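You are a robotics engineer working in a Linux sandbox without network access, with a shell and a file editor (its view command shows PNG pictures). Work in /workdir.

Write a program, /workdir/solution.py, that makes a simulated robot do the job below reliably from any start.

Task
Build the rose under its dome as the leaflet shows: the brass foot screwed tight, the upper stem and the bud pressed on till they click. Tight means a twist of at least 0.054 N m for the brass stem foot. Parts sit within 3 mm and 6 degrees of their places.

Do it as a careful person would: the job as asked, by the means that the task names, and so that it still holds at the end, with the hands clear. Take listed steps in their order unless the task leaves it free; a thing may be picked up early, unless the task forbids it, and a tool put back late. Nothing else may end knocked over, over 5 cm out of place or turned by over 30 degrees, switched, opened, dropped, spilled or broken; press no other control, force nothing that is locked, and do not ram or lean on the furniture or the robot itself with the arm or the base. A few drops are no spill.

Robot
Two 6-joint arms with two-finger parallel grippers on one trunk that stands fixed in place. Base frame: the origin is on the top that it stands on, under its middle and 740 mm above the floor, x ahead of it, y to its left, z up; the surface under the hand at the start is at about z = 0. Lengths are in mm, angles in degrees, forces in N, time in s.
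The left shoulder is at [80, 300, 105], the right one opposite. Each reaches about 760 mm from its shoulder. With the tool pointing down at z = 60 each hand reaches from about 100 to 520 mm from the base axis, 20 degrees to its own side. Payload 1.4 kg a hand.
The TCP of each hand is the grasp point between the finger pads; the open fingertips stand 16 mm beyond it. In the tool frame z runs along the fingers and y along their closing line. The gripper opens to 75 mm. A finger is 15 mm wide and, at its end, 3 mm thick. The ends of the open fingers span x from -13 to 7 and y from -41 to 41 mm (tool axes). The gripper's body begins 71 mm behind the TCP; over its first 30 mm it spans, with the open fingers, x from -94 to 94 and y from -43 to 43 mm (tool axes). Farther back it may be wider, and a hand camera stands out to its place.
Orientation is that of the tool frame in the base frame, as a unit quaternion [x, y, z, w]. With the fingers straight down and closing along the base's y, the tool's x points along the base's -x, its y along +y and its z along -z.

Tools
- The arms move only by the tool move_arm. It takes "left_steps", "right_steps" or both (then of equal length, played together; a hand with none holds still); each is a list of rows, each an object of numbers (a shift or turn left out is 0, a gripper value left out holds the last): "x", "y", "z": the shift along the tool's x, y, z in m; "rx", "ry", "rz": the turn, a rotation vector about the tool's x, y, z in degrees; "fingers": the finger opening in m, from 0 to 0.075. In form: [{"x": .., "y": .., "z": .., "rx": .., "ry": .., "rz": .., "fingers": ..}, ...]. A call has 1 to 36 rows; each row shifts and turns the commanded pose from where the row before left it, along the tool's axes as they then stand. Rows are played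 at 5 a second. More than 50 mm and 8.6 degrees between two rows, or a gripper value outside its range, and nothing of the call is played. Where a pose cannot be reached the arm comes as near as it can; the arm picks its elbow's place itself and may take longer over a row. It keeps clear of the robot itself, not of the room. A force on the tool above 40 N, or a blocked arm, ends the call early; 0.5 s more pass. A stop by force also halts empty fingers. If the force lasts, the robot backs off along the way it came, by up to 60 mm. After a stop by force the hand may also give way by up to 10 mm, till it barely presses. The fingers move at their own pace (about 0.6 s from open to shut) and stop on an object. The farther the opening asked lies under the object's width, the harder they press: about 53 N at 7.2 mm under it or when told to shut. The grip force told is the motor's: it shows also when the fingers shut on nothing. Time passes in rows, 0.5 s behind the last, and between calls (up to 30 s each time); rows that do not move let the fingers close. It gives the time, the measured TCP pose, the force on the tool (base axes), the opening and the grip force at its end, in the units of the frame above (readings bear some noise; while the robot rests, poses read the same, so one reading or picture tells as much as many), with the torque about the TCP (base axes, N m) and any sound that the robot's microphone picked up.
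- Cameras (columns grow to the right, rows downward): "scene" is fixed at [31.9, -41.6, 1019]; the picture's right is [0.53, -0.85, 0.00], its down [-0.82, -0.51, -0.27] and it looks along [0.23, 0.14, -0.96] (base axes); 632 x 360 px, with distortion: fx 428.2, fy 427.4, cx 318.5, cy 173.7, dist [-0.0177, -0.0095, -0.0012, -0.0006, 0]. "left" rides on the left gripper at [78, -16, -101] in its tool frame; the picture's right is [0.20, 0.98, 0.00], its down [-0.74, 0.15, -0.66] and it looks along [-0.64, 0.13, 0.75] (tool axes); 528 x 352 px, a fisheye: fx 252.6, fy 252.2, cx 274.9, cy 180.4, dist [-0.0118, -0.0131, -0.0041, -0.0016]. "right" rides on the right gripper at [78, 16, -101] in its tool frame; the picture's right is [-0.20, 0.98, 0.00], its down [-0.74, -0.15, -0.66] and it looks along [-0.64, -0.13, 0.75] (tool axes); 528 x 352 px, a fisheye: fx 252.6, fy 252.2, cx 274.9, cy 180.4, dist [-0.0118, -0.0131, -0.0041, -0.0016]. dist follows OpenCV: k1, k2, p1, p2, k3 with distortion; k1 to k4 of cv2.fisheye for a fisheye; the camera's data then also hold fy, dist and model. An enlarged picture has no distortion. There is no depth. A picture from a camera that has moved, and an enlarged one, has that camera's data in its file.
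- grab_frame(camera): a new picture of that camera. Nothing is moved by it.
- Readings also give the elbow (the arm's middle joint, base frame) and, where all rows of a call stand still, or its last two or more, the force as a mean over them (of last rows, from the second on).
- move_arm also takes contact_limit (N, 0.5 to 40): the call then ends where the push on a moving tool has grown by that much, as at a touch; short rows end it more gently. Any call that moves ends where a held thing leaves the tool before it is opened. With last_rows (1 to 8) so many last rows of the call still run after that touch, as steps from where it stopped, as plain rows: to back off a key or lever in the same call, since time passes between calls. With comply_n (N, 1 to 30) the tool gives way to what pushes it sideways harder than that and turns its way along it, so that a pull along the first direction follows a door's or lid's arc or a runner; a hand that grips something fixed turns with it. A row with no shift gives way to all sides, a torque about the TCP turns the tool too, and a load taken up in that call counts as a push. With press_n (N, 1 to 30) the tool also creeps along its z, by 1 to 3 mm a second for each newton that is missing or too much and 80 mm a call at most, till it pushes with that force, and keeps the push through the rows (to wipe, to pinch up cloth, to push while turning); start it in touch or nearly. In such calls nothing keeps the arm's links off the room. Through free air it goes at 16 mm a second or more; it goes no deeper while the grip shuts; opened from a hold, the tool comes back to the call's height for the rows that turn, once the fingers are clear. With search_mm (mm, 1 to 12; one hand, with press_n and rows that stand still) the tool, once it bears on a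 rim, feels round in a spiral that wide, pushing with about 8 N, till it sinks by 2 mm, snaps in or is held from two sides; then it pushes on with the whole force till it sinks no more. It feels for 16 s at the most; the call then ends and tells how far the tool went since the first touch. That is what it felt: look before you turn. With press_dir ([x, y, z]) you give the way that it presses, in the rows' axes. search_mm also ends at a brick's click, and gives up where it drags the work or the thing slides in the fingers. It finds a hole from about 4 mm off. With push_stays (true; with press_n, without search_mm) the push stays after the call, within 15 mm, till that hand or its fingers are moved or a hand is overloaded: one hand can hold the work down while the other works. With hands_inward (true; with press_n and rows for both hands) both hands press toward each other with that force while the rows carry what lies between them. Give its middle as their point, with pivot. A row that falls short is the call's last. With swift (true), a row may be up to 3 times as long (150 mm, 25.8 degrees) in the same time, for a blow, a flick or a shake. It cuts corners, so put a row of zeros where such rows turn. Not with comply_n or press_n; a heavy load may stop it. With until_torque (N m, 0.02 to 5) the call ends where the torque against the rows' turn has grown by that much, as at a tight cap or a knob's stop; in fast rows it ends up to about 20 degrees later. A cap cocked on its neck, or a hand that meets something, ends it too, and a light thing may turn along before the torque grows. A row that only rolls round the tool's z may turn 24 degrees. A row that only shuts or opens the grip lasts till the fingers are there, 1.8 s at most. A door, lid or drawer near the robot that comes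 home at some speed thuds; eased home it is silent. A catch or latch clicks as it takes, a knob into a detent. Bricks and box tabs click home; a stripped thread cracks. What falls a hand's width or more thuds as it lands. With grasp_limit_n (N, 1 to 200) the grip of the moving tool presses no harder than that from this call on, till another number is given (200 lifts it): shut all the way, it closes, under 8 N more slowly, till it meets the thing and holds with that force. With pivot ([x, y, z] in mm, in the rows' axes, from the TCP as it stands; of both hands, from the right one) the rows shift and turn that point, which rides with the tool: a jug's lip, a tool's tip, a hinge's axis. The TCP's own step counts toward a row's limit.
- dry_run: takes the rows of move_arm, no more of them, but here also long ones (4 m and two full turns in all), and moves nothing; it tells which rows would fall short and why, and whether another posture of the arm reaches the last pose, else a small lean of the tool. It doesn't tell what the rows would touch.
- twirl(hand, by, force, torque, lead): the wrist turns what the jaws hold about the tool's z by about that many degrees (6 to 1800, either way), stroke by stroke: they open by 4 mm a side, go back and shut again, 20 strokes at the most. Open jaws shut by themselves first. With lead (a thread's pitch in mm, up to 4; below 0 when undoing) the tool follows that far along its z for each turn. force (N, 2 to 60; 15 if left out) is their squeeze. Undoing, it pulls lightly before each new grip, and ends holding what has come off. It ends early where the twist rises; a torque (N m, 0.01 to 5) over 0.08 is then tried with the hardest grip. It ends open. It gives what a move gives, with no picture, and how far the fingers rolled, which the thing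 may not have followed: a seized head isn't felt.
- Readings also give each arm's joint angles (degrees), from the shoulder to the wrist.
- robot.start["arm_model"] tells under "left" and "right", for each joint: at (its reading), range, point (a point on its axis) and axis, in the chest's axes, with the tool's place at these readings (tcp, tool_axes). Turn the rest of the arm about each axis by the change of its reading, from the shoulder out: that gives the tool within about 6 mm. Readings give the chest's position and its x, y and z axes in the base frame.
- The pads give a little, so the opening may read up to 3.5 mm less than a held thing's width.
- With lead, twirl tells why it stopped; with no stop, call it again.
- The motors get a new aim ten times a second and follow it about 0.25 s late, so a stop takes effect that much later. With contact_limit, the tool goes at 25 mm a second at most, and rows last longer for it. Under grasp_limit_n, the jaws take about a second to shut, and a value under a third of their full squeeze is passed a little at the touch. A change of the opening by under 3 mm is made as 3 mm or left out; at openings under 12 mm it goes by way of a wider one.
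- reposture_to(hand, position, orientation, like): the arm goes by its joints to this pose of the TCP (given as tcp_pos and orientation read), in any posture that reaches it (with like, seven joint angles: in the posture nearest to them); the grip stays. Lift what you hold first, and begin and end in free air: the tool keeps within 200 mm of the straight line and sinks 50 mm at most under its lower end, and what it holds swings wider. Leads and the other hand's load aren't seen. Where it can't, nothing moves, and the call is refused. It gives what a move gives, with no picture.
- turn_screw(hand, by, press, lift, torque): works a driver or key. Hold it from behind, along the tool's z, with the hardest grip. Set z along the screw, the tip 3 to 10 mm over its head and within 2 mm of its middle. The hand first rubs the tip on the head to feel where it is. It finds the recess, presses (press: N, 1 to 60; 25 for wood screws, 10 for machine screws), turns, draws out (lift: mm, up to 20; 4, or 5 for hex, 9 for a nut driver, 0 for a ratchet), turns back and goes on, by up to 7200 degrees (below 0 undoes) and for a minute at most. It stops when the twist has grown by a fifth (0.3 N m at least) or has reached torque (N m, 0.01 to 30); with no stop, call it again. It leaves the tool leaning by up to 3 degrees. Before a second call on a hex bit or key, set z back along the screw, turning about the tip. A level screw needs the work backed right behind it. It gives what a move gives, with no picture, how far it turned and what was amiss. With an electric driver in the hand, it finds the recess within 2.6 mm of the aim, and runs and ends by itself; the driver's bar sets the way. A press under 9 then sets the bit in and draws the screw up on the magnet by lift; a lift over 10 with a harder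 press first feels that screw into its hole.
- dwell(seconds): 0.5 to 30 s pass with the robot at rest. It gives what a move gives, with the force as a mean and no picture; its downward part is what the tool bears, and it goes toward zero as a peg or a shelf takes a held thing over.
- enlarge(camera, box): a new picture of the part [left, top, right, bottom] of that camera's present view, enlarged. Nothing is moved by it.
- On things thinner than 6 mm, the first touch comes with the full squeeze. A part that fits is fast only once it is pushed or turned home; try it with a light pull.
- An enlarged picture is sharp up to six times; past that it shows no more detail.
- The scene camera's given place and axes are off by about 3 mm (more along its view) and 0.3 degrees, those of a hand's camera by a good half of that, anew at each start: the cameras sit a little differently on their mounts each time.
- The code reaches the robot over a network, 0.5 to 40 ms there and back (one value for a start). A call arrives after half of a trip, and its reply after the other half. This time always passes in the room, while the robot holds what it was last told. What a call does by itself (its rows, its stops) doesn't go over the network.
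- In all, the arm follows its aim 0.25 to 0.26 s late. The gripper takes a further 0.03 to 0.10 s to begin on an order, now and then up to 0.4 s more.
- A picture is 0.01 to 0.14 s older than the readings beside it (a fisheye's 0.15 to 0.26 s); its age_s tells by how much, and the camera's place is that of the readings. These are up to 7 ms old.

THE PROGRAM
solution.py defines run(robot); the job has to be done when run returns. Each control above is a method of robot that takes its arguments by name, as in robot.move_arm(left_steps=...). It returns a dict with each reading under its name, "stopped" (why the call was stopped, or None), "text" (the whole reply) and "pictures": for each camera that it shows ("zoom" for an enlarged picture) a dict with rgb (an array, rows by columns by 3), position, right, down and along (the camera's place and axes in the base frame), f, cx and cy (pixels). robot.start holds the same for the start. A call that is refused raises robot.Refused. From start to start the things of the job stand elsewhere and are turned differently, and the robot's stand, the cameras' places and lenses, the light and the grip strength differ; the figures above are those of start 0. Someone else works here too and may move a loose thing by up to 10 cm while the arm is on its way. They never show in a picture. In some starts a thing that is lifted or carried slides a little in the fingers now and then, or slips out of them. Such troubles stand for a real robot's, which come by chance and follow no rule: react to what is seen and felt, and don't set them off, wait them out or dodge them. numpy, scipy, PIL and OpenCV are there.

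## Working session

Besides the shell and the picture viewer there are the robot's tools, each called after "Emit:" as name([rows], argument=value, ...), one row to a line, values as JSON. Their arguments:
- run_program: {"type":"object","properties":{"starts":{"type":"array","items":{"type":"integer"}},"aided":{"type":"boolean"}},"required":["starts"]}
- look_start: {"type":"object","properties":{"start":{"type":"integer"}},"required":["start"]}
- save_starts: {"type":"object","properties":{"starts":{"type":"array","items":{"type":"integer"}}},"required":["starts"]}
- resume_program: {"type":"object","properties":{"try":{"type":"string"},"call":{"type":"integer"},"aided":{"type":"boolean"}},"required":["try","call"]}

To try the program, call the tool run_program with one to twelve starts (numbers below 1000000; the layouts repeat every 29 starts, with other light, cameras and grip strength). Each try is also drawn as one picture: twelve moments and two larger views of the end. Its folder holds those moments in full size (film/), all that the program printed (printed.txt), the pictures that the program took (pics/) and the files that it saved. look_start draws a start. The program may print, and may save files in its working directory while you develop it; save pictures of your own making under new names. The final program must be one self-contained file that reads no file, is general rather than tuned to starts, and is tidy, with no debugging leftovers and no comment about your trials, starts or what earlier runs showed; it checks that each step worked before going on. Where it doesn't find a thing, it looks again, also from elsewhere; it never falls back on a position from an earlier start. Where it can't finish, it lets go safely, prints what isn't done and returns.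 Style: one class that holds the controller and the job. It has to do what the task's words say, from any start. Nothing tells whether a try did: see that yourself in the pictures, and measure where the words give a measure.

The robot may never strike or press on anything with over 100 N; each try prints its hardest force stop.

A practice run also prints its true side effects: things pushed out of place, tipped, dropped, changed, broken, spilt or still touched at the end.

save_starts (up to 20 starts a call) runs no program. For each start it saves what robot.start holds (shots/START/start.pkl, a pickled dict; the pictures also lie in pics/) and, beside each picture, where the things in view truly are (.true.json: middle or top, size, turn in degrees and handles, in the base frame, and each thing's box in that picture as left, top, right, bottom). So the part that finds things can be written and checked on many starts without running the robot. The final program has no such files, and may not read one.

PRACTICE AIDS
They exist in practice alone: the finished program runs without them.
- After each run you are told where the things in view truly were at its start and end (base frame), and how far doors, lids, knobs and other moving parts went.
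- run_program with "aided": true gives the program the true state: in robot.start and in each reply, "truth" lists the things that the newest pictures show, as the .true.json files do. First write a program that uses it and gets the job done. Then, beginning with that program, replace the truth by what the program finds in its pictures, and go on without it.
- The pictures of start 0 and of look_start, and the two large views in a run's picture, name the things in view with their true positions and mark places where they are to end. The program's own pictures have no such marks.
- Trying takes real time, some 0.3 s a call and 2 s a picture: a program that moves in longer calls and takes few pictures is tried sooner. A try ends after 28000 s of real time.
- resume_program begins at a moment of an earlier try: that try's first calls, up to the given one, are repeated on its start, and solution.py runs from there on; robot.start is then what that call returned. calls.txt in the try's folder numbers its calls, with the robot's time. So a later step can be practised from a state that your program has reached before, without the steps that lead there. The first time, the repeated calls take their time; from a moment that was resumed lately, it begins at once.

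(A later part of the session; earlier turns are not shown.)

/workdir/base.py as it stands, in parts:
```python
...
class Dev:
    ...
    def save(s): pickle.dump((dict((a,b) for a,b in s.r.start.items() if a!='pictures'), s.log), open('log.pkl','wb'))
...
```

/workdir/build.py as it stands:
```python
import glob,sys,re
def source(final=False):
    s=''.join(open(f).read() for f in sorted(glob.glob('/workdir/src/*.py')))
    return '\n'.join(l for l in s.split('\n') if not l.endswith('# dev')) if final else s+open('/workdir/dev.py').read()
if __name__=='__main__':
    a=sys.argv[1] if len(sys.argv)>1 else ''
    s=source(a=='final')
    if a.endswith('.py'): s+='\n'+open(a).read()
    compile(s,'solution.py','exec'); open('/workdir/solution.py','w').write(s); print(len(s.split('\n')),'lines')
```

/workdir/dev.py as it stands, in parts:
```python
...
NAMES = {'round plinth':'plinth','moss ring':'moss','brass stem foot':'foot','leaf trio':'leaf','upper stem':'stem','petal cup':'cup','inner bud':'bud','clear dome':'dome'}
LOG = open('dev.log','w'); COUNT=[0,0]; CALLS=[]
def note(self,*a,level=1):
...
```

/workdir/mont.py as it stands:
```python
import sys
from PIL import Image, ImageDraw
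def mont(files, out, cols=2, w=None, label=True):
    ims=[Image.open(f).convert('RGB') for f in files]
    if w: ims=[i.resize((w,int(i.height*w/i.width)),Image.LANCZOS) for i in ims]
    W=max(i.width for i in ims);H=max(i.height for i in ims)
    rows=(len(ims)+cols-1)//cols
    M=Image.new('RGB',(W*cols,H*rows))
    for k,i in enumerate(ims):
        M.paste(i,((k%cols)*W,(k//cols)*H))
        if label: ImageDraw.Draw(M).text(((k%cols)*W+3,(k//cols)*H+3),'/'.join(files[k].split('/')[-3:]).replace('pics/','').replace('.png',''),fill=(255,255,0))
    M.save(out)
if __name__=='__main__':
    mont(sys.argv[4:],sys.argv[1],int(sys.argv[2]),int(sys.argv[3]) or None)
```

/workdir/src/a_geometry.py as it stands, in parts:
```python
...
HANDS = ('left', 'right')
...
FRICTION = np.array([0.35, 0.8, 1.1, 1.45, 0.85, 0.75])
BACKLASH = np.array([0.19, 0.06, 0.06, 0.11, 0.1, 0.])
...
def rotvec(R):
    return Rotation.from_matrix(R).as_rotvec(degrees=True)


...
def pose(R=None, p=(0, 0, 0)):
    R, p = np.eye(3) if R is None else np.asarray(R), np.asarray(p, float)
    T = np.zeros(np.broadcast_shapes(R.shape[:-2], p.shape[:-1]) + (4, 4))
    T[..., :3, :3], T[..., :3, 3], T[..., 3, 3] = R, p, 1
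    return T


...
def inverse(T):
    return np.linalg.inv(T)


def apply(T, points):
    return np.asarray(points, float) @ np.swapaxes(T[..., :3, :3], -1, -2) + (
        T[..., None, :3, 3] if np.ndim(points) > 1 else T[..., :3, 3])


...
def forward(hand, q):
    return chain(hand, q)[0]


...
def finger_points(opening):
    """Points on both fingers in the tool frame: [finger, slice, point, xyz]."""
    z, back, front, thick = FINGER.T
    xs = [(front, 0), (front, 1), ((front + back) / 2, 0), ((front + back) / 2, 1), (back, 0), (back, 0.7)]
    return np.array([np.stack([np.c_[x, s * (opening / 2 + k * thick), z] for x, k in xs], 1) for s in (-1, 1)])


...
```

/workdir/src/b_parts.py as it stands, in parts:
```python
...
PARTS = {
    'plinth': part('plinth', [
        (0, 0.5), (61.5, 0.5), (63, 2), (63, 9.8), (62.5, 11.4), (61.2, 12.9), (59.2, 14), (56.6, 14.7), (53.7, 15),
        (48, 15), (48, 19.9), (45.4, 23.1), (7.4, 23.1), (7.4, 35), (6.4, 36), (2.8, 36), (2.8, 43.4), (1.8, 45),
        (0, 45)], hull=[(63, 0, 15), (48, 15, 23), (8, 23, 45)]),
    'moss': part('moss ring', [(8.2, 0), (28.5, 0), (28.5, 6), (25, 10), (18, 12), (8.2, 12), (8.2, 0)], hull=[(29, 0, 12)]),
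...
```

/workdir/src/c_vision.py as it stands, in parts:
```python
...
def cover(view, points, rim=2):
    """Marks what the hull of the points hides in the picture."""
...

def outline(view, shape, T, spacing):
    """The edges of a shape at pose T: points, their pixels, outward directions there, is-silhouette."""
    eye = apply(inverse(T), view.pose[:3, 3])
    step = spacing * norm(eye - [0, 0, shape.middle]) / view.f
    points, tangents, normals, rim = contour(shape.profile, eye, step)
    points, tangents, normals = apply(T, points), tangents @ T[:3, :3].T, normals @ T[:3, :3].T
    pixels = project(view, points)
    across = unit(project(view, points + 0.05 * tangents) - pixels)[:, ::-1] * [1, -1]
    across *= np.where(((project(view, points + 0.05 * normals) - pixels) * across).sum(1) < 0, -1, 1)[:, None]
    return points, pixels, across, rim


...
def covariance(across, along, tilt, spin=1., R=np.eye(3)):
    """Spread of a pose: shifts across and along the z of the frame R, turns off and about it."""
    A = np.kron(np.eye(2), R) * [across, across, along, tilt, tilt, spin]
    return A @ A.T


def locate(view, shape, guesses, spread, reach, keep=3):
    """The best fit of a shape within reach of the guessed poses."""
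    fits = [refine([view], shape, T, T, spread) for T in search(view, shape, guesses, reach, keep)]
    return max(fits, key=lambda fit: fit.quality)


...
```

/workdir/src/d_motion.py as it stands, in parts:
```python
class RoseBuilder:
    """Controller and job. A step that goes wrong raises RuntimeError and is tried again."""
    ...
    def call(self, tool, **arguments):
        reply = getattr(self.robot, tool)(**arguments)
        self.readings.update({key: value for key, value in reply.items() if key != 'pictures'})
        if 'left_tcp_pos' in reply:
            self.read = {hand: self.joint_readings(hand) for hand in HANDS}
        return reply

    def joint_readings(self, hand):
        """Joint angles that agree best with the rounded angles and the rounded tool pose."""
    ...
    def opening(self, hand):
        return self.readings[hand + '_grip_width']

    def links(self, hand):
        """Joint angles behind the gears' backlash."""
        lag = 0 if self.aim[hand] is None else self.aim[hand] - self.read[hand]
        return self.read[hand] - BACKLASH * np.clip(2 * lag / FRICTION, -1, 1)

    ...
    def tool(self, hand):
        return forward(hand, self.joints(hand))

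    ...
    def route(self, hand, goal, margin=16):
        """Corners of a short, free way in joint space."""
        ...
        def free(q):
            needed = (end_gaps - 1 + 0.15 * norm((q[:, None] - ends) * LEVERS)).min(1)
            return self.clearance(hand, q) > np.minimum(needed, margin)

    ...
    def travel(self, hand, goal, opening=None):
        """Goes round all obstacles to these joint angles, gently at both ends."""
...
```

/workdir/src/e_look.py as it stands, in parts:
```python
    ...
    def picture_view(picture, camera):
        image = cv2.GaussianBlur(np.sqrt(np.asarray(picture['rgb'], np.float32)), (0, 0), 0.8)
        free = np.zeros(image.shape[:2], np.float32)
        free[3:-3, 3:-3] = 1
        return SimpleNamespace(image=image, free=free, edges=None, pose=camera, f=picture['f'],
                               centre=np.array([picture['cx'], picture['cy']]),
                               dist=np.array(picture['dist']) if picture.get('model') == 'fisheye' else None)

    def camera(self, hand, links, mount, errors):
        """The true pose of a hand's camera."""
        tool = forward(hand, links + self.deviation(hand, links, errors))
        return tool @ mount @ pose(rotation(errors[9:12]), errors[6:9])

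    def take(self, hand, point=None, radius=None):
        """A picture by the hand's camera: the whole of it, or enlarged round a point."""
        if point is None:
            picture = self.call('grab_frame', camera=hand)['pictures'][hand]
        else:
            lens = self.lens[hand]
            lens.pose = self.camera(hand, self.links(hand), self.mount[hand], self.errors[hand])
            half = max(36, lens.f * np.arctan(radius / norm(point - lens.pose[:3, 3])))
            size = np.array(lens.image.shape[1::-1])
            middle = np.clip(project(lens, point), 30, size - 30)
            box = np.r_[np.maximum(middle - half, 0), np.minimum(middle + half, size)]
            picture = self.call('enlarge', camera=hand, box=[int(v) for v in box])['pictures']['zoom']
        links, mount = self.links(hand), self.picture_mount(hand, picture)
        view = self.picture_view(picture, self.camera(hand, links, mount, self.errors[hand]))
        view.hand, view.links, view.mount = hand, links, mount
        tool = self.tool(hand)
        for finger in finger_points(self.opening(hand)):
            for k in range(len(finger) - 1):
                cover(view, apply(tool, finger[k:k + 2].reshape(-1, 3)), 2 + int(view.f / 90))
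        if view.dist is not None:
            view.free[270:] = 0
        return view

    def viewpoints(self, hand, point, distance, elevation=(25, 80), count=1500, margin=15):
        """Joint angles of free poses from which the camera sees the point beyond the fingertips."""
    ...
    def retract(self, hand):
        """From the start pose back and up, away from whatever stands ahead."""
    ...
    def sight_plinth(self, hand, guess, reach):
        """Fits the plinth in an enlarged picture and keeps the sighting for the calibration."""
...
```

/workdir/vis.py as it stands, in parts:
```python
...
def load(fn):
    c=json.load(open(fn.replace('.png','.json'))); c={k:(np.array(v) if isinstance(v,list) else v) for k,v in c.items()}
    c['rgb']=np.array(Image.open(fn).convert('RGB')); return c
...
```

View /workdir/tmp/m1.png

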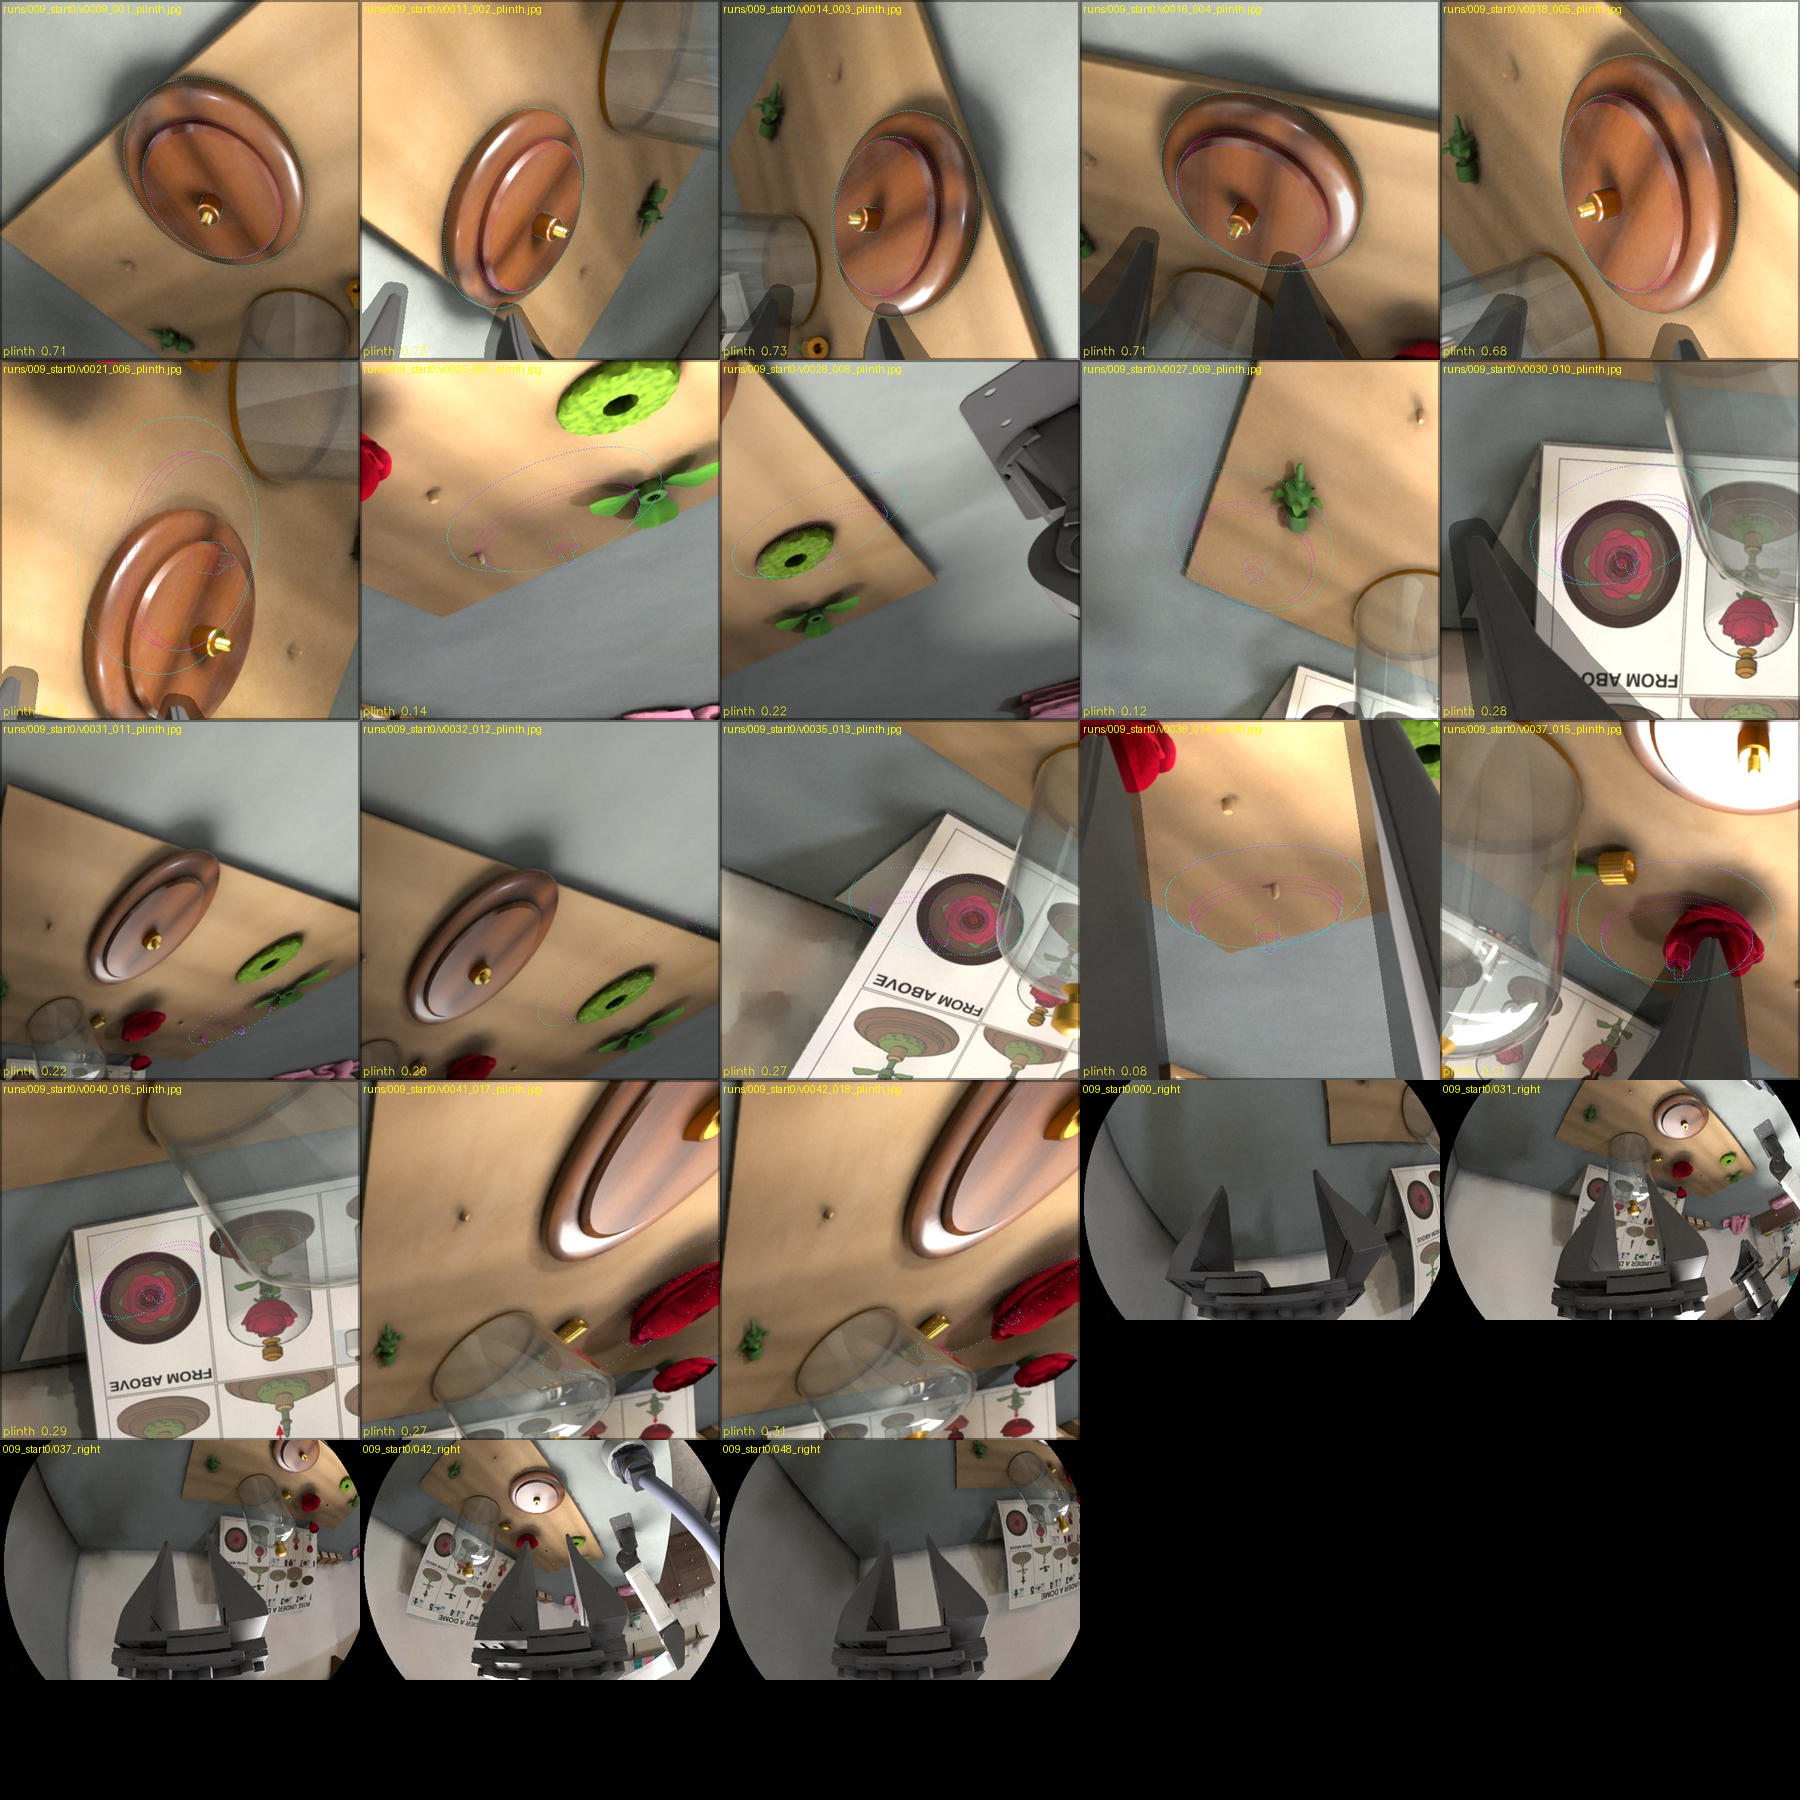

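```bash
cd /workdir && cut -c1-260 runs/009_start0/calls.txt | sed -n 1,26p; ls runs/009_start0 runs/009_start0/pics | head -70 | tr '\n' ' '
```

```text
1 0.7 s reposture_to
2 2.7 s move_arm
3 4.6 s move_arm
4 5.3 s reposture_to
5 7.2 s move_arm
6 9.3 s move_arm
7 12.1 s move_arm
8 12.1 s grab_frame
9 12.2 s enlarge
10 17.9 s move_arm
11 17.9 s enlarge
12 27.2 s move_arm
13 29.1 s move_arm
14 29.1 s enlarge
15 33.4 s move_arm
16 33.4 s enlarge
17 38.3 s move_arm
18 38.4 s enlarge
19 47.0 s move_arm
20 49.0 s move_arm
21 49.0 s enlarge
22 56.6 s move_arm
23 59.3 s move_arm
24 59.3 s grab_frame
25 59.4 s enlarge
26 59.6 s enlarge
runs/009_start0: calls.txt dev.log film film.png pics printed.txt solution.py v0009_001_plinth.jpg v0011_002_plinth.jpg v0014_003_plinth.jpg v0016_004_plinth.jpg v0018_005_plinth.jpg v0021_006_plinth.jpg v0025_007_plinth.jpg v0026_008_plinth.jpg v0027_009_plinth.jpg v0030_010_plinth.jpg v0031_011_plinth.jpg v0032_012_plinth.jpg v0035_013_plinth.jpg v0036_014_plinth.jpg v0037_015_plinth.jpg v0040_016_plinth.jpg v0041_017_plinth.jpg v0042_018_plinth.jpg view0008.pk view0009.pk view0011.pk view0014.pk view0016.pk view0018.pk view0021.pk view0024.pk view0025.pk view0026.pk view0027.pk view0029.pk view0030.pk view0031.pk view0032.pk view0034.pk view0035.pk view0036.pk view0037.pk view0039.pk view0040.pk view0041.pk view0042.pk  runs/009_start0/pics: 000_left.json 000_left.png 000_right.json 000_right.png 000_scene.json 000_scene.png 010_left.json 010_left.png 011_zoom.json 011_zoom.png 014_zoom.json 014_zoom.png 018_zoom.json 018_zoom.png 021_zoom.json 021_zoom.png 023_zoom.json 023_zoom.png 027_zoom.json 
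```

```bash
cd /workdir && cat > lab.py <<'E'
# offline helpers: the program's source plus loaders for saved views
import sys,os,json,glob,builtins
sys.path.insert(0,'/workdir'); import build
_src=build.source().replace("open('dev.log','w')","open('/workdir/tmp/dev.log','w')"); exec(compile(_src,'solution','exec'))
from PIL import Image
def rundir(n,s=None): return sorted(glob.glob('/workdir/runs/%03d_start%s'%(n,'*' if s is None else s)))[0]
def views(d,kind=None):
    out=[]; pics=[(f,json.load(open(f))) for f in sorted(glob.glob(d+'/pics/*.json')) if 'true' not in f and not os.path.basename(f).startswith('000')]
    for f in sorted(glob.glob(d+'/view*.pk')):
        v=pickle.load(open(f,'rb'))
        while pics:
            pf,c=pics.pop(0)
            if abs(c['f']-v['f'])<1e-6 and abs(c['cx']-v['centre'][0])<1e-6: break
        if kind and (v['dist'] is None)!=(kind=='zoom'): continue
        c['rgb']=np.array(Image.open(pf.replace('.json','.png')).convert('RGB')); w=RoseBuilder.picture_view(c,v['pose']); vars(w).update(v); w.rgb=c['rgb']; w.file=pf
        mask_fingers(w,w.tool,w.opening); out.append(w)
    return out
def overlay(view,items=(),sc=1,gain=True):
    im=view.image**2 if not hasattr(view,'rgb') else view.rgb.astype(float); im=np.clip(im*(min(3,150/np.percentile(im,70)) if gain else 1),0,255).astype(np.uint8); im=cv2.resize(im,None,fx=sc,fy=sc,interpolation=cv2.INTER_CUBIC)
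    for shape,T in items:
        _,uv,_,rim=outline(view,shape,T,3/sc**.5)
        for (u,v),r in zip((uv+.5)*sc-.5,rim):
            if abs(u)<1e4 and abs(v)<1e4: cv2.circle(im,(int(round(u)),int(round(v))),0,(0,255,255) if r else (255,0,255),-1)
    return im
def tile(ims,cols,w,out='/workdir/tmp/m1.png',labels=None):
    ims=[cv2.resize(i,(w,int(w*i.shape[0]/i.shape[1])),interpolation=cv2.INTER_AREA) for i in ims]; ims=[np.dstack([i]*3) if i.ndim==2 else i for i in ims]; H=max(i.shape[0] for i in ims); M=np.zeros((H*-(-len(ims)//cols),w*cols,3),np.uint8)
    for k,i in enumerate(ims):
        i=i.astype(np.uint8).copy()
        if labels: cv2.putText(i,str(labels[k]),(3,14),0,.5,(255,255,0),1)
        M[k//cols*H:k//cols*H+i.shape[0],k%cols*w:(k%cols+1)*w]=i
    Image.fromarray(M).save(out)
E
python - <<'E'
s=open('/workdir/src/e_look.py').read()
a=s.index("        tool = self.tool(hand)\n        for finger"); b=s.index("        return view\n\n    def viewpoints")
s=s[:a]+"        mask_fingers(view, self.tool(hand), self.opening(hand))\n"+s[b:]
open('/workdir/src/e_look.py','w').write(s)
s=open('/workdir/src/c_vision.py').read()
s=s.replace("def outline(",'''def mask_fingers(view, tool, opening):
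    for finger in finger_points(opening):
        for k in range(len(finger) - 1):
            cover(view, apply(tool, finger[k:k + 2].reshape(-1, 3)), 2 + int(view.f / 120))
    if view.dist is not None:
        v, u = np.indices(view.free.shape)
        view.free[(v > 265) | (np.hypot(u - view.centre[0], v - view.centre[1]) > view.f)] = 0


def outline(''')
open('/workdir/src/c_vision.py','w').write(s)
E
python - <<'E'
exec(open('/workdir/lab.py').read())
for v in views(rundir(9))[:8]: print(v.call,v.links,v.mount[:3,3],v.file[-14:],json.load(open(v.file))['age_s'])
E
```

```text
8 [ 44.85 -17.73  87.76  86.48  88.56  -0.38] [  78.44  -15.35 -100.56] /010_left.json 0.244
9 [ 44.85 -17.73  87.76  86.48  88.56  -0.38] [  78.44  -15.35 -100.56] /011_zoom.json 0.247
11 [116.88 -50.45 141.05  73.03 130.7  -39.98] [  78.21  -17.   -100.97] /014_zoom.json 0.248
14 [ 52.59 -75.78 153.82  43.76  85.1   90.86] [  77.18  -15.05 -101.14] /018_zoom.json 0.223
16 [ 86.9  -32.03 112.54  71.76 104.39  66.42] [  77.9   -14.76 -100.97] /021_zoom.json 0.232
18 [  8.37 -64.43 135.09  79.41  45.61  27.82] [  77.31  -15.01 -101.34] /023_zoom.json 0.226
21 [  72.59  -69.45  136.45   72.46  103.31 -107.39] [  77.87  -17.23 -100.97] /027_zoom.json 0.244
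24 [ 45.1  -17.63  88.04  86.06  89.58  -0.09] [  77.9    16.11 -100.05] 031_right.json 0.218
```

```bash
cd /workdir && python - <<'E'
exec(open('/workdir/lab.py').read())
for rn in ('008_start4','008_start9'):
    st,log=pickle.load(open(f'runs/{rn}/log.pkl','rb')); b=RoseBuilder.__new__(RoseBuilder); b.readings=dict(st); rows=[]
    for name,k,r,pics,cmd in log:
        b.readings.update(r)
        if name=='enlarge':
            c=pics['zoom']; q=b.joint_readings('left'); T=forward('left',q); C=pose(Rotation.from_matrix(np.c_[c['right'],c['down'],c['along']]).as_matrix(),c['position']); rows.append((T,C,q,np.array(b.readings['left_tcp_pos']),np.delete(b.readings['left_joint angles'],2)))
    rows=rows[:26]
    A=np.concatenate([np.c_[T[:3,:3],np.eye(3)] for T,*_ in rows]); y=np.concatenate([C[:3,3]-T[:3,3] for T,C,*_ in rows])
    x=np.linalg.lstsq(A,y,None)[0]; print('with world offset',x,(A@x-y).std()); x=np.linalg.lstsq(A[:,:3],y,None)[0]; print('without',x,(A[:,:3]@x-y).std())
    Ms=np.array([inverse(T)@C for T,C,*_ in rows]); R0=Rotation.from_matrix(Ms[:,:3,:3]).mean().as_matrix(); y=np.concatenate([rotvec(R0.T@M[:3,:3]) for M in Ms]); print('rot std',y.reshape(-1,3).std(0)); print(np.round(R0*100,2).T.ravel())
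    print('tcp-fk',np.array([p-T[:3,3] for T,C,q,p,j in rows]).mean(0),np.array([p-T[:3,3] for T,C,q,p,j in rows]).std(0),'q-j',np.array([q-j for T,C,q,p,j in rows]).mean(0),np.array([q-j for T,C,q,p,j in rows]).std(0))
v=[v for v in views(rundir(9)) if v.call==21][0]; P=v.things['plinth']
f=locate(v,PARTS['plinth'],[P],covariance(15,15,4),70,4); print(f.quality,f.pose[:3,3],f.pose[:3,2],P[:3,3])
E
```

```text
with world offset [  77.66  -16.07 -101.12    0.04   -1.07   -0.76] 0.11974390136319409
without [  77.45  -16.61 -100.13] 0.34360024609408973
rot std [0.03 0.03 0.03]
[ 20.4   97.9    0.01 -73.83  15.39 -65.67 -64.29  13.39  75.42]
tcp-fk [-0.01  0.02  0.02] [0.04 0.04 0.03] q-j [-0.   -0.02 -0.01  0.01 -0.   -0.  ] [0.02 0.02 0.03 0.03 0.01 0.02]
with world offset [  77.64  -16.14 -101.05    1.08   -0.6    -0.9 ] 0.13024426073231926
without [ 77.23 -15.88 -99.72] 0.3590525767704551
rot std [0.05 0.04 0.03]
[ 20.45  97.89  -0.05 -73.81  15.39 -65.69 -64.29  13.47  75.4 ]
tcp-fk [-0.02  0.01  0.02] [0.05 0.03 0.04] q-j [-0.   -0.01 -0.    0.01  0.    0.  ] [0.03 0.02 0.03 0.02 0.02 0.01]
0.7073829395183655 [183.51 -18.88  14.06] [-0.03  0.    1.  ] [215.98   0.17   9.  ]
```

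```bash
cd /workdir && python - <<'E'
exec(open('/workdir/lab.py').read())
R=np.array([20.42,97.9,0,-73.82,15.39,-65.68,-64.29,13.42,75.41]).reshape(3,3).T/100
M=pose(Rotation.from_matrix(R).as_matrix(),[77.65,-16.1,-101.1])
for y in (-50,50):
    obs,M0,P=pickle.load(open(f'tmp/obs{y}.pkl','rb'))
    q=np.array([o[2] for o in obs]); X=np.array([o[1] for o in obs]); lag=np.array([o[3] for o in obs]); L=q-BACKLASH*np.clip(2*lag/FRICTION,-1,1)
    for free in (0,1):
        def res(x,full=False):
            e=x[:15]*np.r_[[1]*6,[free]*6,1,1,1]; T=RoseBuilder.camera(RoseBuilder,'left',L,M,e)@X
            o=np.c_[T[:,:3,3]+20*T[:,:3,2]-[x[15],x[16],29],np.degrees(T[:,:2,2])]
            return o if full else np.r_[(o/[.5,.5,.5,.2,.2]).ravel(),x[:15]/([2.5]*6+[1.2]*3+[.2]*3+[.1,.1,.3])]
        s=least_squares(res,np.r_[np.zeros(15),P[:2]]); print(free,res(s.x,1).std(0),s.x)
print(rotvec(M[:3,:3]))
E
cat > x1.py <<'E'
def run(robot):
    b=RoseBuilder(robot); b.spot=0
    try:
        for h in HANDS: b.retract(h)
        h='left'
        for q in ([8.4,-64.4,135,79,45.6,27.8],[72.6,-69.4,136.4,72.5,103.3,-107.4],[52.6,-75.8,153.8,43.8,85,90.9],[45,-17,87,80,88,0]):
            b.travel(h,np.array(q)); q0=b.read[h]; print(b.readings['clock'],b.aim[h]-q0, b.links(h)-q)
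            for k in range(2): b.call('dwell',seconds=0.5); print('   ',b.read[h]-q0)
    except Exception: traceback.print_exc(file=sys.stdout)
E
python build.py x1.py
```

```text
0 [1.04 0.73 0.67 0.2  0.12] [ -0.     1.21  -1.68   2.3   -1.3   -0.59   0.     0.    -0.     0.    -0.    -0.    -0.04   0.25   0.09 297.37 -56.58]
1 [0.73 0.56 0.41 0.1  0.09] [ -0.     0.68  -0.94   2.27  -1.23  -0.86  -1.93   0.25   1.44  -0.02  -0.11   0.06  -0.04   0.22   0.02 297.08 -56.44]
0 [0.72 0.59 0.48 0.1  0.11] [  0.    -0.85   0.47  -0.7    4.61  -2.79  -0.    -0.    -0.    -0.     0.    -0.     0.02   0.1    0.25 318.81  60.7 ]
1 [0.51 0.41 0.33 0.08 0.12] [ -0.     0.03  -0.16  -0.48   4.32  -2.69  -0.49  -1.89  -1.03  -0.21   0.17   0.22  -0.04   0.08   0.2  318.64  58.47]
[-34.37 -27.94  74.63]
930 lines
```

Emit:
run_program(starts=[0], aided=true)

```text
start 0: the program ran to its end; ended at 51 s after 20 calls; force stops 0; side effects: none; picture: runs/010_start0/film.png
truly, at the start (base frame, mm): round plinth middle [214.0, 5.0, 32.0], turned -9.0 degrees; moss ring middle [219.0, 240.0, 15.0], turned -91.0 degrees; leaf trio middle [254.0, 365.0, 16.0], turned 70.0 degrees; petal cup middle [332.0, 130.0, 23.0], turned -9.0 degrees; clear dome middle [360.0, -33.0, 100.0], turned -91.0 degrees; brass stem foot middle [359.0, 42.0, 16.0], turned -19.0 degrees; upper stem middle [305.0, -162.0, 18.0], turned 19.0 degrees; inner bud middle [426.0, 236.0, 29.0], turned 8.0 degrees; rose dome leaflet middle [571.0, 118.0, 133.0], turned -90.0 degrees; rose dome board middle [291.0, 103.0, 9.0], turned -91.0 degrees; kraft stock box middle [638.0, 454.0, 23.0], turned -88.0 degrees; kraft stock box middle [638.0, 546.0, 23.0], turned -94.0 degrees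; kraft stock box middle [638.0, 638.0, 23.0], turned -87.0 degrees
truly, at the end (base frame, mm): round plinth middle [214.0, 5.0, 32.0], turned -9.0 degrees; moss ring middle [219.0, 240.0, 15.0], turned -91.0 degrees; leaf trio middle [254.0, 365.0, 16.0], turned 70.0 degrees; petal cup middle [332.0, 130.0, 23.0], turned -9.0 degrees; clear dome middle [360.0, -33.0, 100.0], turned -91.0 degrees; brass stem foot middle [359.0, 42.0, 16.0], turned -19.0 degrees; upper stem middle [305.0, -162.0, 18.0], turned 19.0 degrees; inner bud middle [426.0, 236.0, 29.0], turned 8.0 degrees; rose dome board middle [291.0, 103.0, 9.0], turned -91.0 degrees; rose dome leaflet middle [571.0, 118.0, 133.0], turned -90.0 degrees
13.6 [ 1.03 -0.82  1.21  0.41 -0.91  1.51] [-0.67  0.46 -0.66  1.04  0.17 -0.89]
    [-0.07 -0.07  0.13  0.03 -0.51 -0.01]
    [-0.07 -0.09  0.18  0.01 -0.52 -0.01]
24.9 [-0.9   0.91  0.84  1.06  0.12 -2.08] [ 2.18 -0.17  0.23 -0.49  0.78  1.41]
    [-0.    0.01  0.02  0.02  0.02 -0.11]
    [-0.    0.01  0.04  0.02 -0.   -0.1 ]
41.2 [ 0.25 -0.15  0.54  1.54  0.92  0.57] [-0.79 -0.61  0.35 -0.57 -0.71  0.62]
    [-0.    0.02  0.01  0.02  0.12  0.27]
    [-0.   -0.01  0.06  0.    0.12  0.27]
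48.7 [-0.23  1.01 -1.9   1.53  0.17 -0.65] [-0.12 -0.07  0.43 -0.11  0.67 -1.22]
    [-0.01  0.23 -0.27  0.2   0.   -0.18]
    [-0.02  0.22 -0.3   0.19  0.01 -0.18]
```

```bash
cd /workdir && cat > x1.py <<'E'
def run(robot):
    b=RoseBuilder(robot); b.spot=0
    try:
        for h in HANDS: b.retract(h)
        h='left'; P=pose(None,[216,0,9])
        for q in ([8.4,-64.4,135,79,45.6,27.8],[72.6,-69.4,136.4,72.5,103.3,-107.4],[52.6,-75.8,153.8,43.8,85,90.9]):
            print(b.route(h,np.array(q)))
            b.travel(h,np.array(q)); q0=b.read[h]; print(b.readings['clock'],b.aim[h]-q0, b.links(h)-q)
            for k in range(3):
                T=b.sight_plinth(h,P,50); print('   ',b.read[h]-q0,T[:3,3],T[:3,2]*57.3); b.call('dwell',seconds=0.5)
    except Exception: traceback.print_exc(file=sys.stdout)
E
python build.py x1.py
```

```text
932 lines
```

Emit:
run_program(starts=[0], aided=true)

```text
start 0: the program ran to its end; ended at 48 s after 29 calls; force stops 0; side effects: none; picture: runs/011_start0/film.png
truly, at the start (base frame, mm): round plinth middle [214.0, 5.0, 32.0], turned -9.0 degrees; moss ring middle [219.0, 240.0, 15.0], turned -91.0 degrees; leaf trio middle [254.0, 365.0, 16.0], turned 70.0 degrees; petal cup middle [332.0, 130.0, 23.0], turned -9.0 degrees; clear dome middle [360.0, -33.0, 100.0], turned -91.0 degrees; brass stem foot middle [359.0, 42.0, 16.0], turned -19.0 degrees; upper stem middle [305.0, -162.0, 18.0], turned 19.0 degrees; inner bud middle [426.0, 236.0, 29.0], turned 8.0 degrees; rose dome leaflet middle [571.0, 118.0, 133.0], turned -90.0 degrees; rose dome board middle [291.0, 103.0, 9.0], turned -91.0 degrees; kraft stock box middle [638.0, 454.0, 23.0], turned -88.0 degrees; kraft stock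 box middle [638.0, 546.0, 23.0], turned -94.0 degrees; kraft stock box middle [638.0, 638.0, 23.0], turned -87.0 degrees
truly, at the end (base frame, mm): round plinth middle [214.0, 5.0, 32.0], turned -9.0 degrees; moss ring middle [219.0, 240.0, 15.0], turned -91.0 degrees; leaf trio middle [254.0, 365.0, 16.0], turned 70.0 degrees; petal cup middle [332.0, 130.0, 23.0], turned -9.0 degrees; clear dome middle [360.0, -33.0, 100.0], turned -91.0 degrees; brass stem foot middle [359.0, 42.0, 16.0], turned -19.0 degrees; upper stem middle [305.0, -162.0, 18.0], turned 19.0 degrees; inner bud middle [426.0, 236.0, 29.0], turned 8.0 degrees; rose dome board middle [291.0, 103.0, 9.0], turned -91.0 degrees; rose dome leaflet middle [571.0, 118.0, 133.0], turned -90.0 degrees
[[  2.02 -16.97  92.36  83.91  90.51   2.2 ]
 [  1.88 -43.63 108.31  77.59  71.76  15.43]
 [  8.4  -64.4  135.    79.    45.6   27.8 ]]
13.6 [ 0.92 -0.73  1.07 -2.07 -0.18  1.97] [-0.34  0.22 -0.42  0.72 -0.59 -1.32]
    [0. 0. 0. 0. 0. 0.] [214.2   12.57  -4.66] [ 1.19 -1.65 57.26]
    [ 0.08 -0.05  0.01 -0.2   0.09  0.34] [214.87  13.54  -5.45] [ 1.15 -1.81 57.26]
    [ 0.08 -0.06  0.03 -0.2   0.1   0.33] [214.92  13.87  -5.21] [ 1.17 -1.83 57.26]
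[[   8.11  -64.23  134.63   79.52   45.07   26.8 ]
 [  14.15  -72.91  107.06   84.19   28.47   10.41]
 [  42.12  -73.9   126.09   67.44   68.46  -64.31]
 [  72.6   -69.4   136.4    72.5   103.3  -107.4 ]]
27.3 [1.66 0.78 0.86 0.23 2.31 1.07] [-0.81 -1.57  0.13 -2.3  -1.18 -1.7 ]
    [0. 0. 0. 0. 0. 0.] [199.6   -7.04  10.87] [-4.83 -1.84 57.07]
    [-0.05 -0.02  0.03 -0.01 -0.07  0.03] [183.88  -3.31   0.2 ] [-2.16 -2.82 57.19]
    [-0.01 -0.    0.07 -0.06  0.81  0.01] [211.5   11.01  -1.93] [-0.92 -3.   57.21]
[[  72.1   -70.96  136.64   70.15  102.89 -109.09]
 [  60.95  -75.04  127.61   65.83   95.73 -100.35]
 [  67.47  -76.    126.49   57.39  105.61   16.56]
 [  52.6   -75.8   153.8    43.8    85.     90.9 ]]
43.8 [ 0.91 -0.35  0.69  1.63  1.46  1.58] [-1.09  0.83  0.19 -0.2   0.61  0.3 ]
    [0. 0. 0. 0. 0. 0.] [223.29  13.85  -1.87] [ 0.04 -1.94 57.27]
    [-0.01 -0.02  0.03  0.    0.    0.09] [223.26  13.87  -1.86] [-0.2  -2.07 57.26]
    [-0.01  0.01  0.05  0.02  0.01  0.08] [223.32  13.81  -1.95] [-0.2  -2.05 57.26]
```

```bash
cd /workdir && cat runs/011_start0/dev.log; cat runs/011_start0/calls.txt | tr '\n' ';'; python mont.py tmp/m1.png 3 480 runs/011_start0/v*.jpg
```

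```text
1 0.8 s reposture_to;2 2.7 s move_arm;3 4.6 s move_arm;4 5.3 s reposture_to;5 7.2 s move_arm;6 9.4 s move_arm;7 13.6 s move_arm;8 13.6 s enlarge;9 14.9 s dwell;10 14.9 s enlarge;11 16.2 s dwell;12 16.2 s enlarge;13 17.5 s dwell;14 26.2 s move_arm;15 27.3 s move_arm;16 27.3 s enlarge;17 28.6 s dwell;18 28.6 s enlarge;19 29.9 s dwell;20 29.9 s enlarge;21 31.2 s dwell;22 40.1 s move_arm;23 43.8 s move_arm;24 43.8 s enlarge;25 45.1 s dwell;26 45.1 s enlarge;27 46.4 s dwell;28 46.4 s enlarge;29 47.7 s dwell;
```

View /workdir/tmp/m1.png

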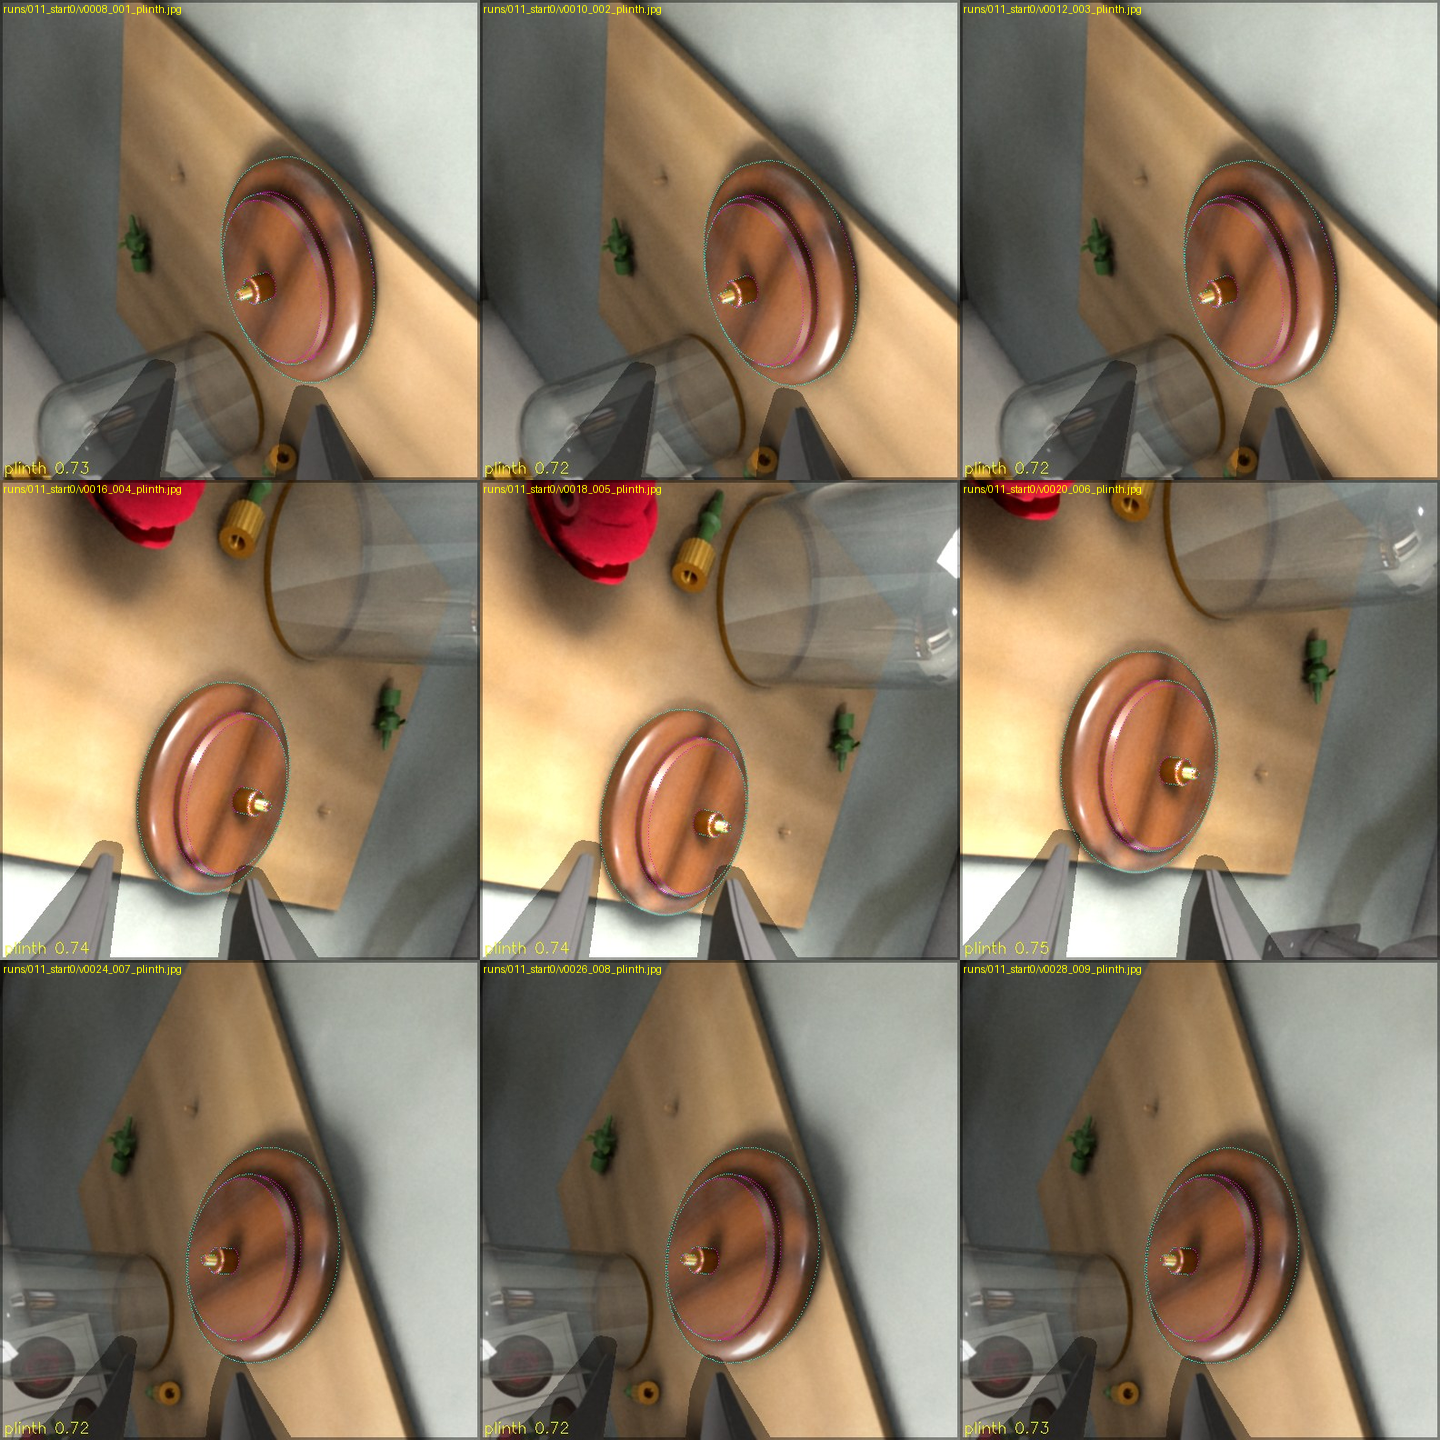

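```bash
cd /workdir && cat > x1.py <<'E'
def run(robot):
    b=RoseBuilder(robot); b.spot=0
    try:
        for h in HANDS: b.retract(h)
        h='left'; P=pose(None,[216,0,9])
        for q in ([72.6,-69.4,136.4,72.5,103.3,-107.4],[72.6,-69.4,136.4,72.5,103.3,-80],[72.6,-55,128,70,103.3,-107.4]):
            b.travel(h,np.array(q)); q0=b.read[h]; print(b.readings['clock'],b.aim[h]-q0, b.links(h)-q, b.tool(h)[:3,3])
            for k in range(5):
                T=b.sight_plinth(h,P,50); print('   ',b.read[h]-q0,T[:3,3],b.readings['left_ft_force'],b.readings['left_moment']); b.call('dwell',seconds=0.5+.03*k)
    except Exception: traceback.print_exc(file=sys.stdout)
E
python build.py x1.py
```

```text
931 lines
```

Emit:
run_program(starts=[0], aided=true)

```text
start 0: the program ran to its end; ended at 16 s after 8 calls; force stops 0; side effects: none; picture: runs/012_start0/film.png
truly, at the start (base frame, mm): round plinth middle [214.0, 5.0, 32.0], turned -9.0 degrees; moss ring middle [219.0, 240.0, 15.0], turned -91.0 degrees; leaf trio middle [254.0, 365.0, 16.0], turned 70.0 degrees; petal cup middle [332.0, 130.0, 23.0], turned -9.0 degrees; clear dome middle [360.0, -33.0, 100.0], turned -91.0 degrees; brass stem foot middle [359.0, 42.0, 16.0], turned -19.0 degrees; upper stem middle [305.0, -162.0, 18.0], turned 19.0 degrees; inner bud middle [426.0, 236.0, 29.0], turned 8.0 degrees; rose dome leaflet middle [571.0, 118.0, 133.0], turned -90.0 degrees; rose dome board middle [291.0, 103.0, 9.0], turned -91.0 degrees; kraft stock box middle [638.0, 454.0, 23.0], turned -88.0 degrees; kraft stock box middle [638.0, 546.0, 23.0], turned -94.0 degrees; kraft stock box middle [638.0, 638.0, 23.0], turned -87.0 degrees
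truly, at the end (base frame, mm): round plinth middle [214.0, 5.0, 32.0], turned -9.0 degrees; moss ring middle [219.0, 240.0, 15.0], turned -91.0 degrees; leaf trio middle [254.0, 365.0, 16.0], turned 70.0 degrees; petal cup middle [332.0, 130.0, 23.0], turned -9.0 degrees; clear dome middle [360.0, -33.0, 100.0], turned -91.0 degrees; brass stem foot middle [359.0, 42.0, 16.0], turned -19.0 degrees; upper stem middle [305.0, -162.0, 18.0], turned 19.0 degrees; inner bud middle [426.0, 236.0, 29.0], turned 8.0 degrees; rose dome board middle [291.0, 103.0, 9.0], turned -91.0 degrees
Traceback (most recent call last):
  File "solution.py", line 927, in run
    b.travel(h,np.array(q)); q0=b.read[h]; print(b.readings['clock'],b.aim[h]-q0, b.links(h)-q, b.tool(h)[:3,3])
    ~~~~~~~~^^^^^^^^^^^^^^^
  File "solution.py", line 698, in travel
    self.follow(hand, path, opening)
    ~~~~~~~~~~~^^^^^^^^^^^^^^^^^^^^^
  File "solution.py", line 681, in follow
    text = self.play(hand, aims + aims[-1:], opening)
  File "solution.py", line 661, in play
    raise RuntimeError('the %s arm was stopped: %s' % (hand, reply['stopped'] or 'out of reach'))
RuntimeError: the left arm was stopped: out of reach
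```

```bash
cd /workdir && cat runs/012_start0/dev.log; cat runs/009_start0/dev.log | grep -c TEXT
```

```text
  7    15 TEXT move_arm left hand out of reach, approached as far as the arm can: row 27 (row 27: the arm can't take that pose from this posture; short by 8.0 mm and 2.0 degrees)
  7    15 STOP None clock: 15.4
left_tcp_pos: [190.6, 224.3, 310.4]
left_orientation: [0.813, 0.315, 0.183, 0.455]
left_ft_force: [0.0, 0.1, 3.7]
left_moment: [-0.11, -0.06, 0.07]
left_grip_width: 29.4
left_gripper_force: 0.0
left_joint angles: [57.8, -61.1, 0.0, 111.4, 71.4, 99.3, -85.0]
left_elbow: [-51.9, 479.0, 233
0
```

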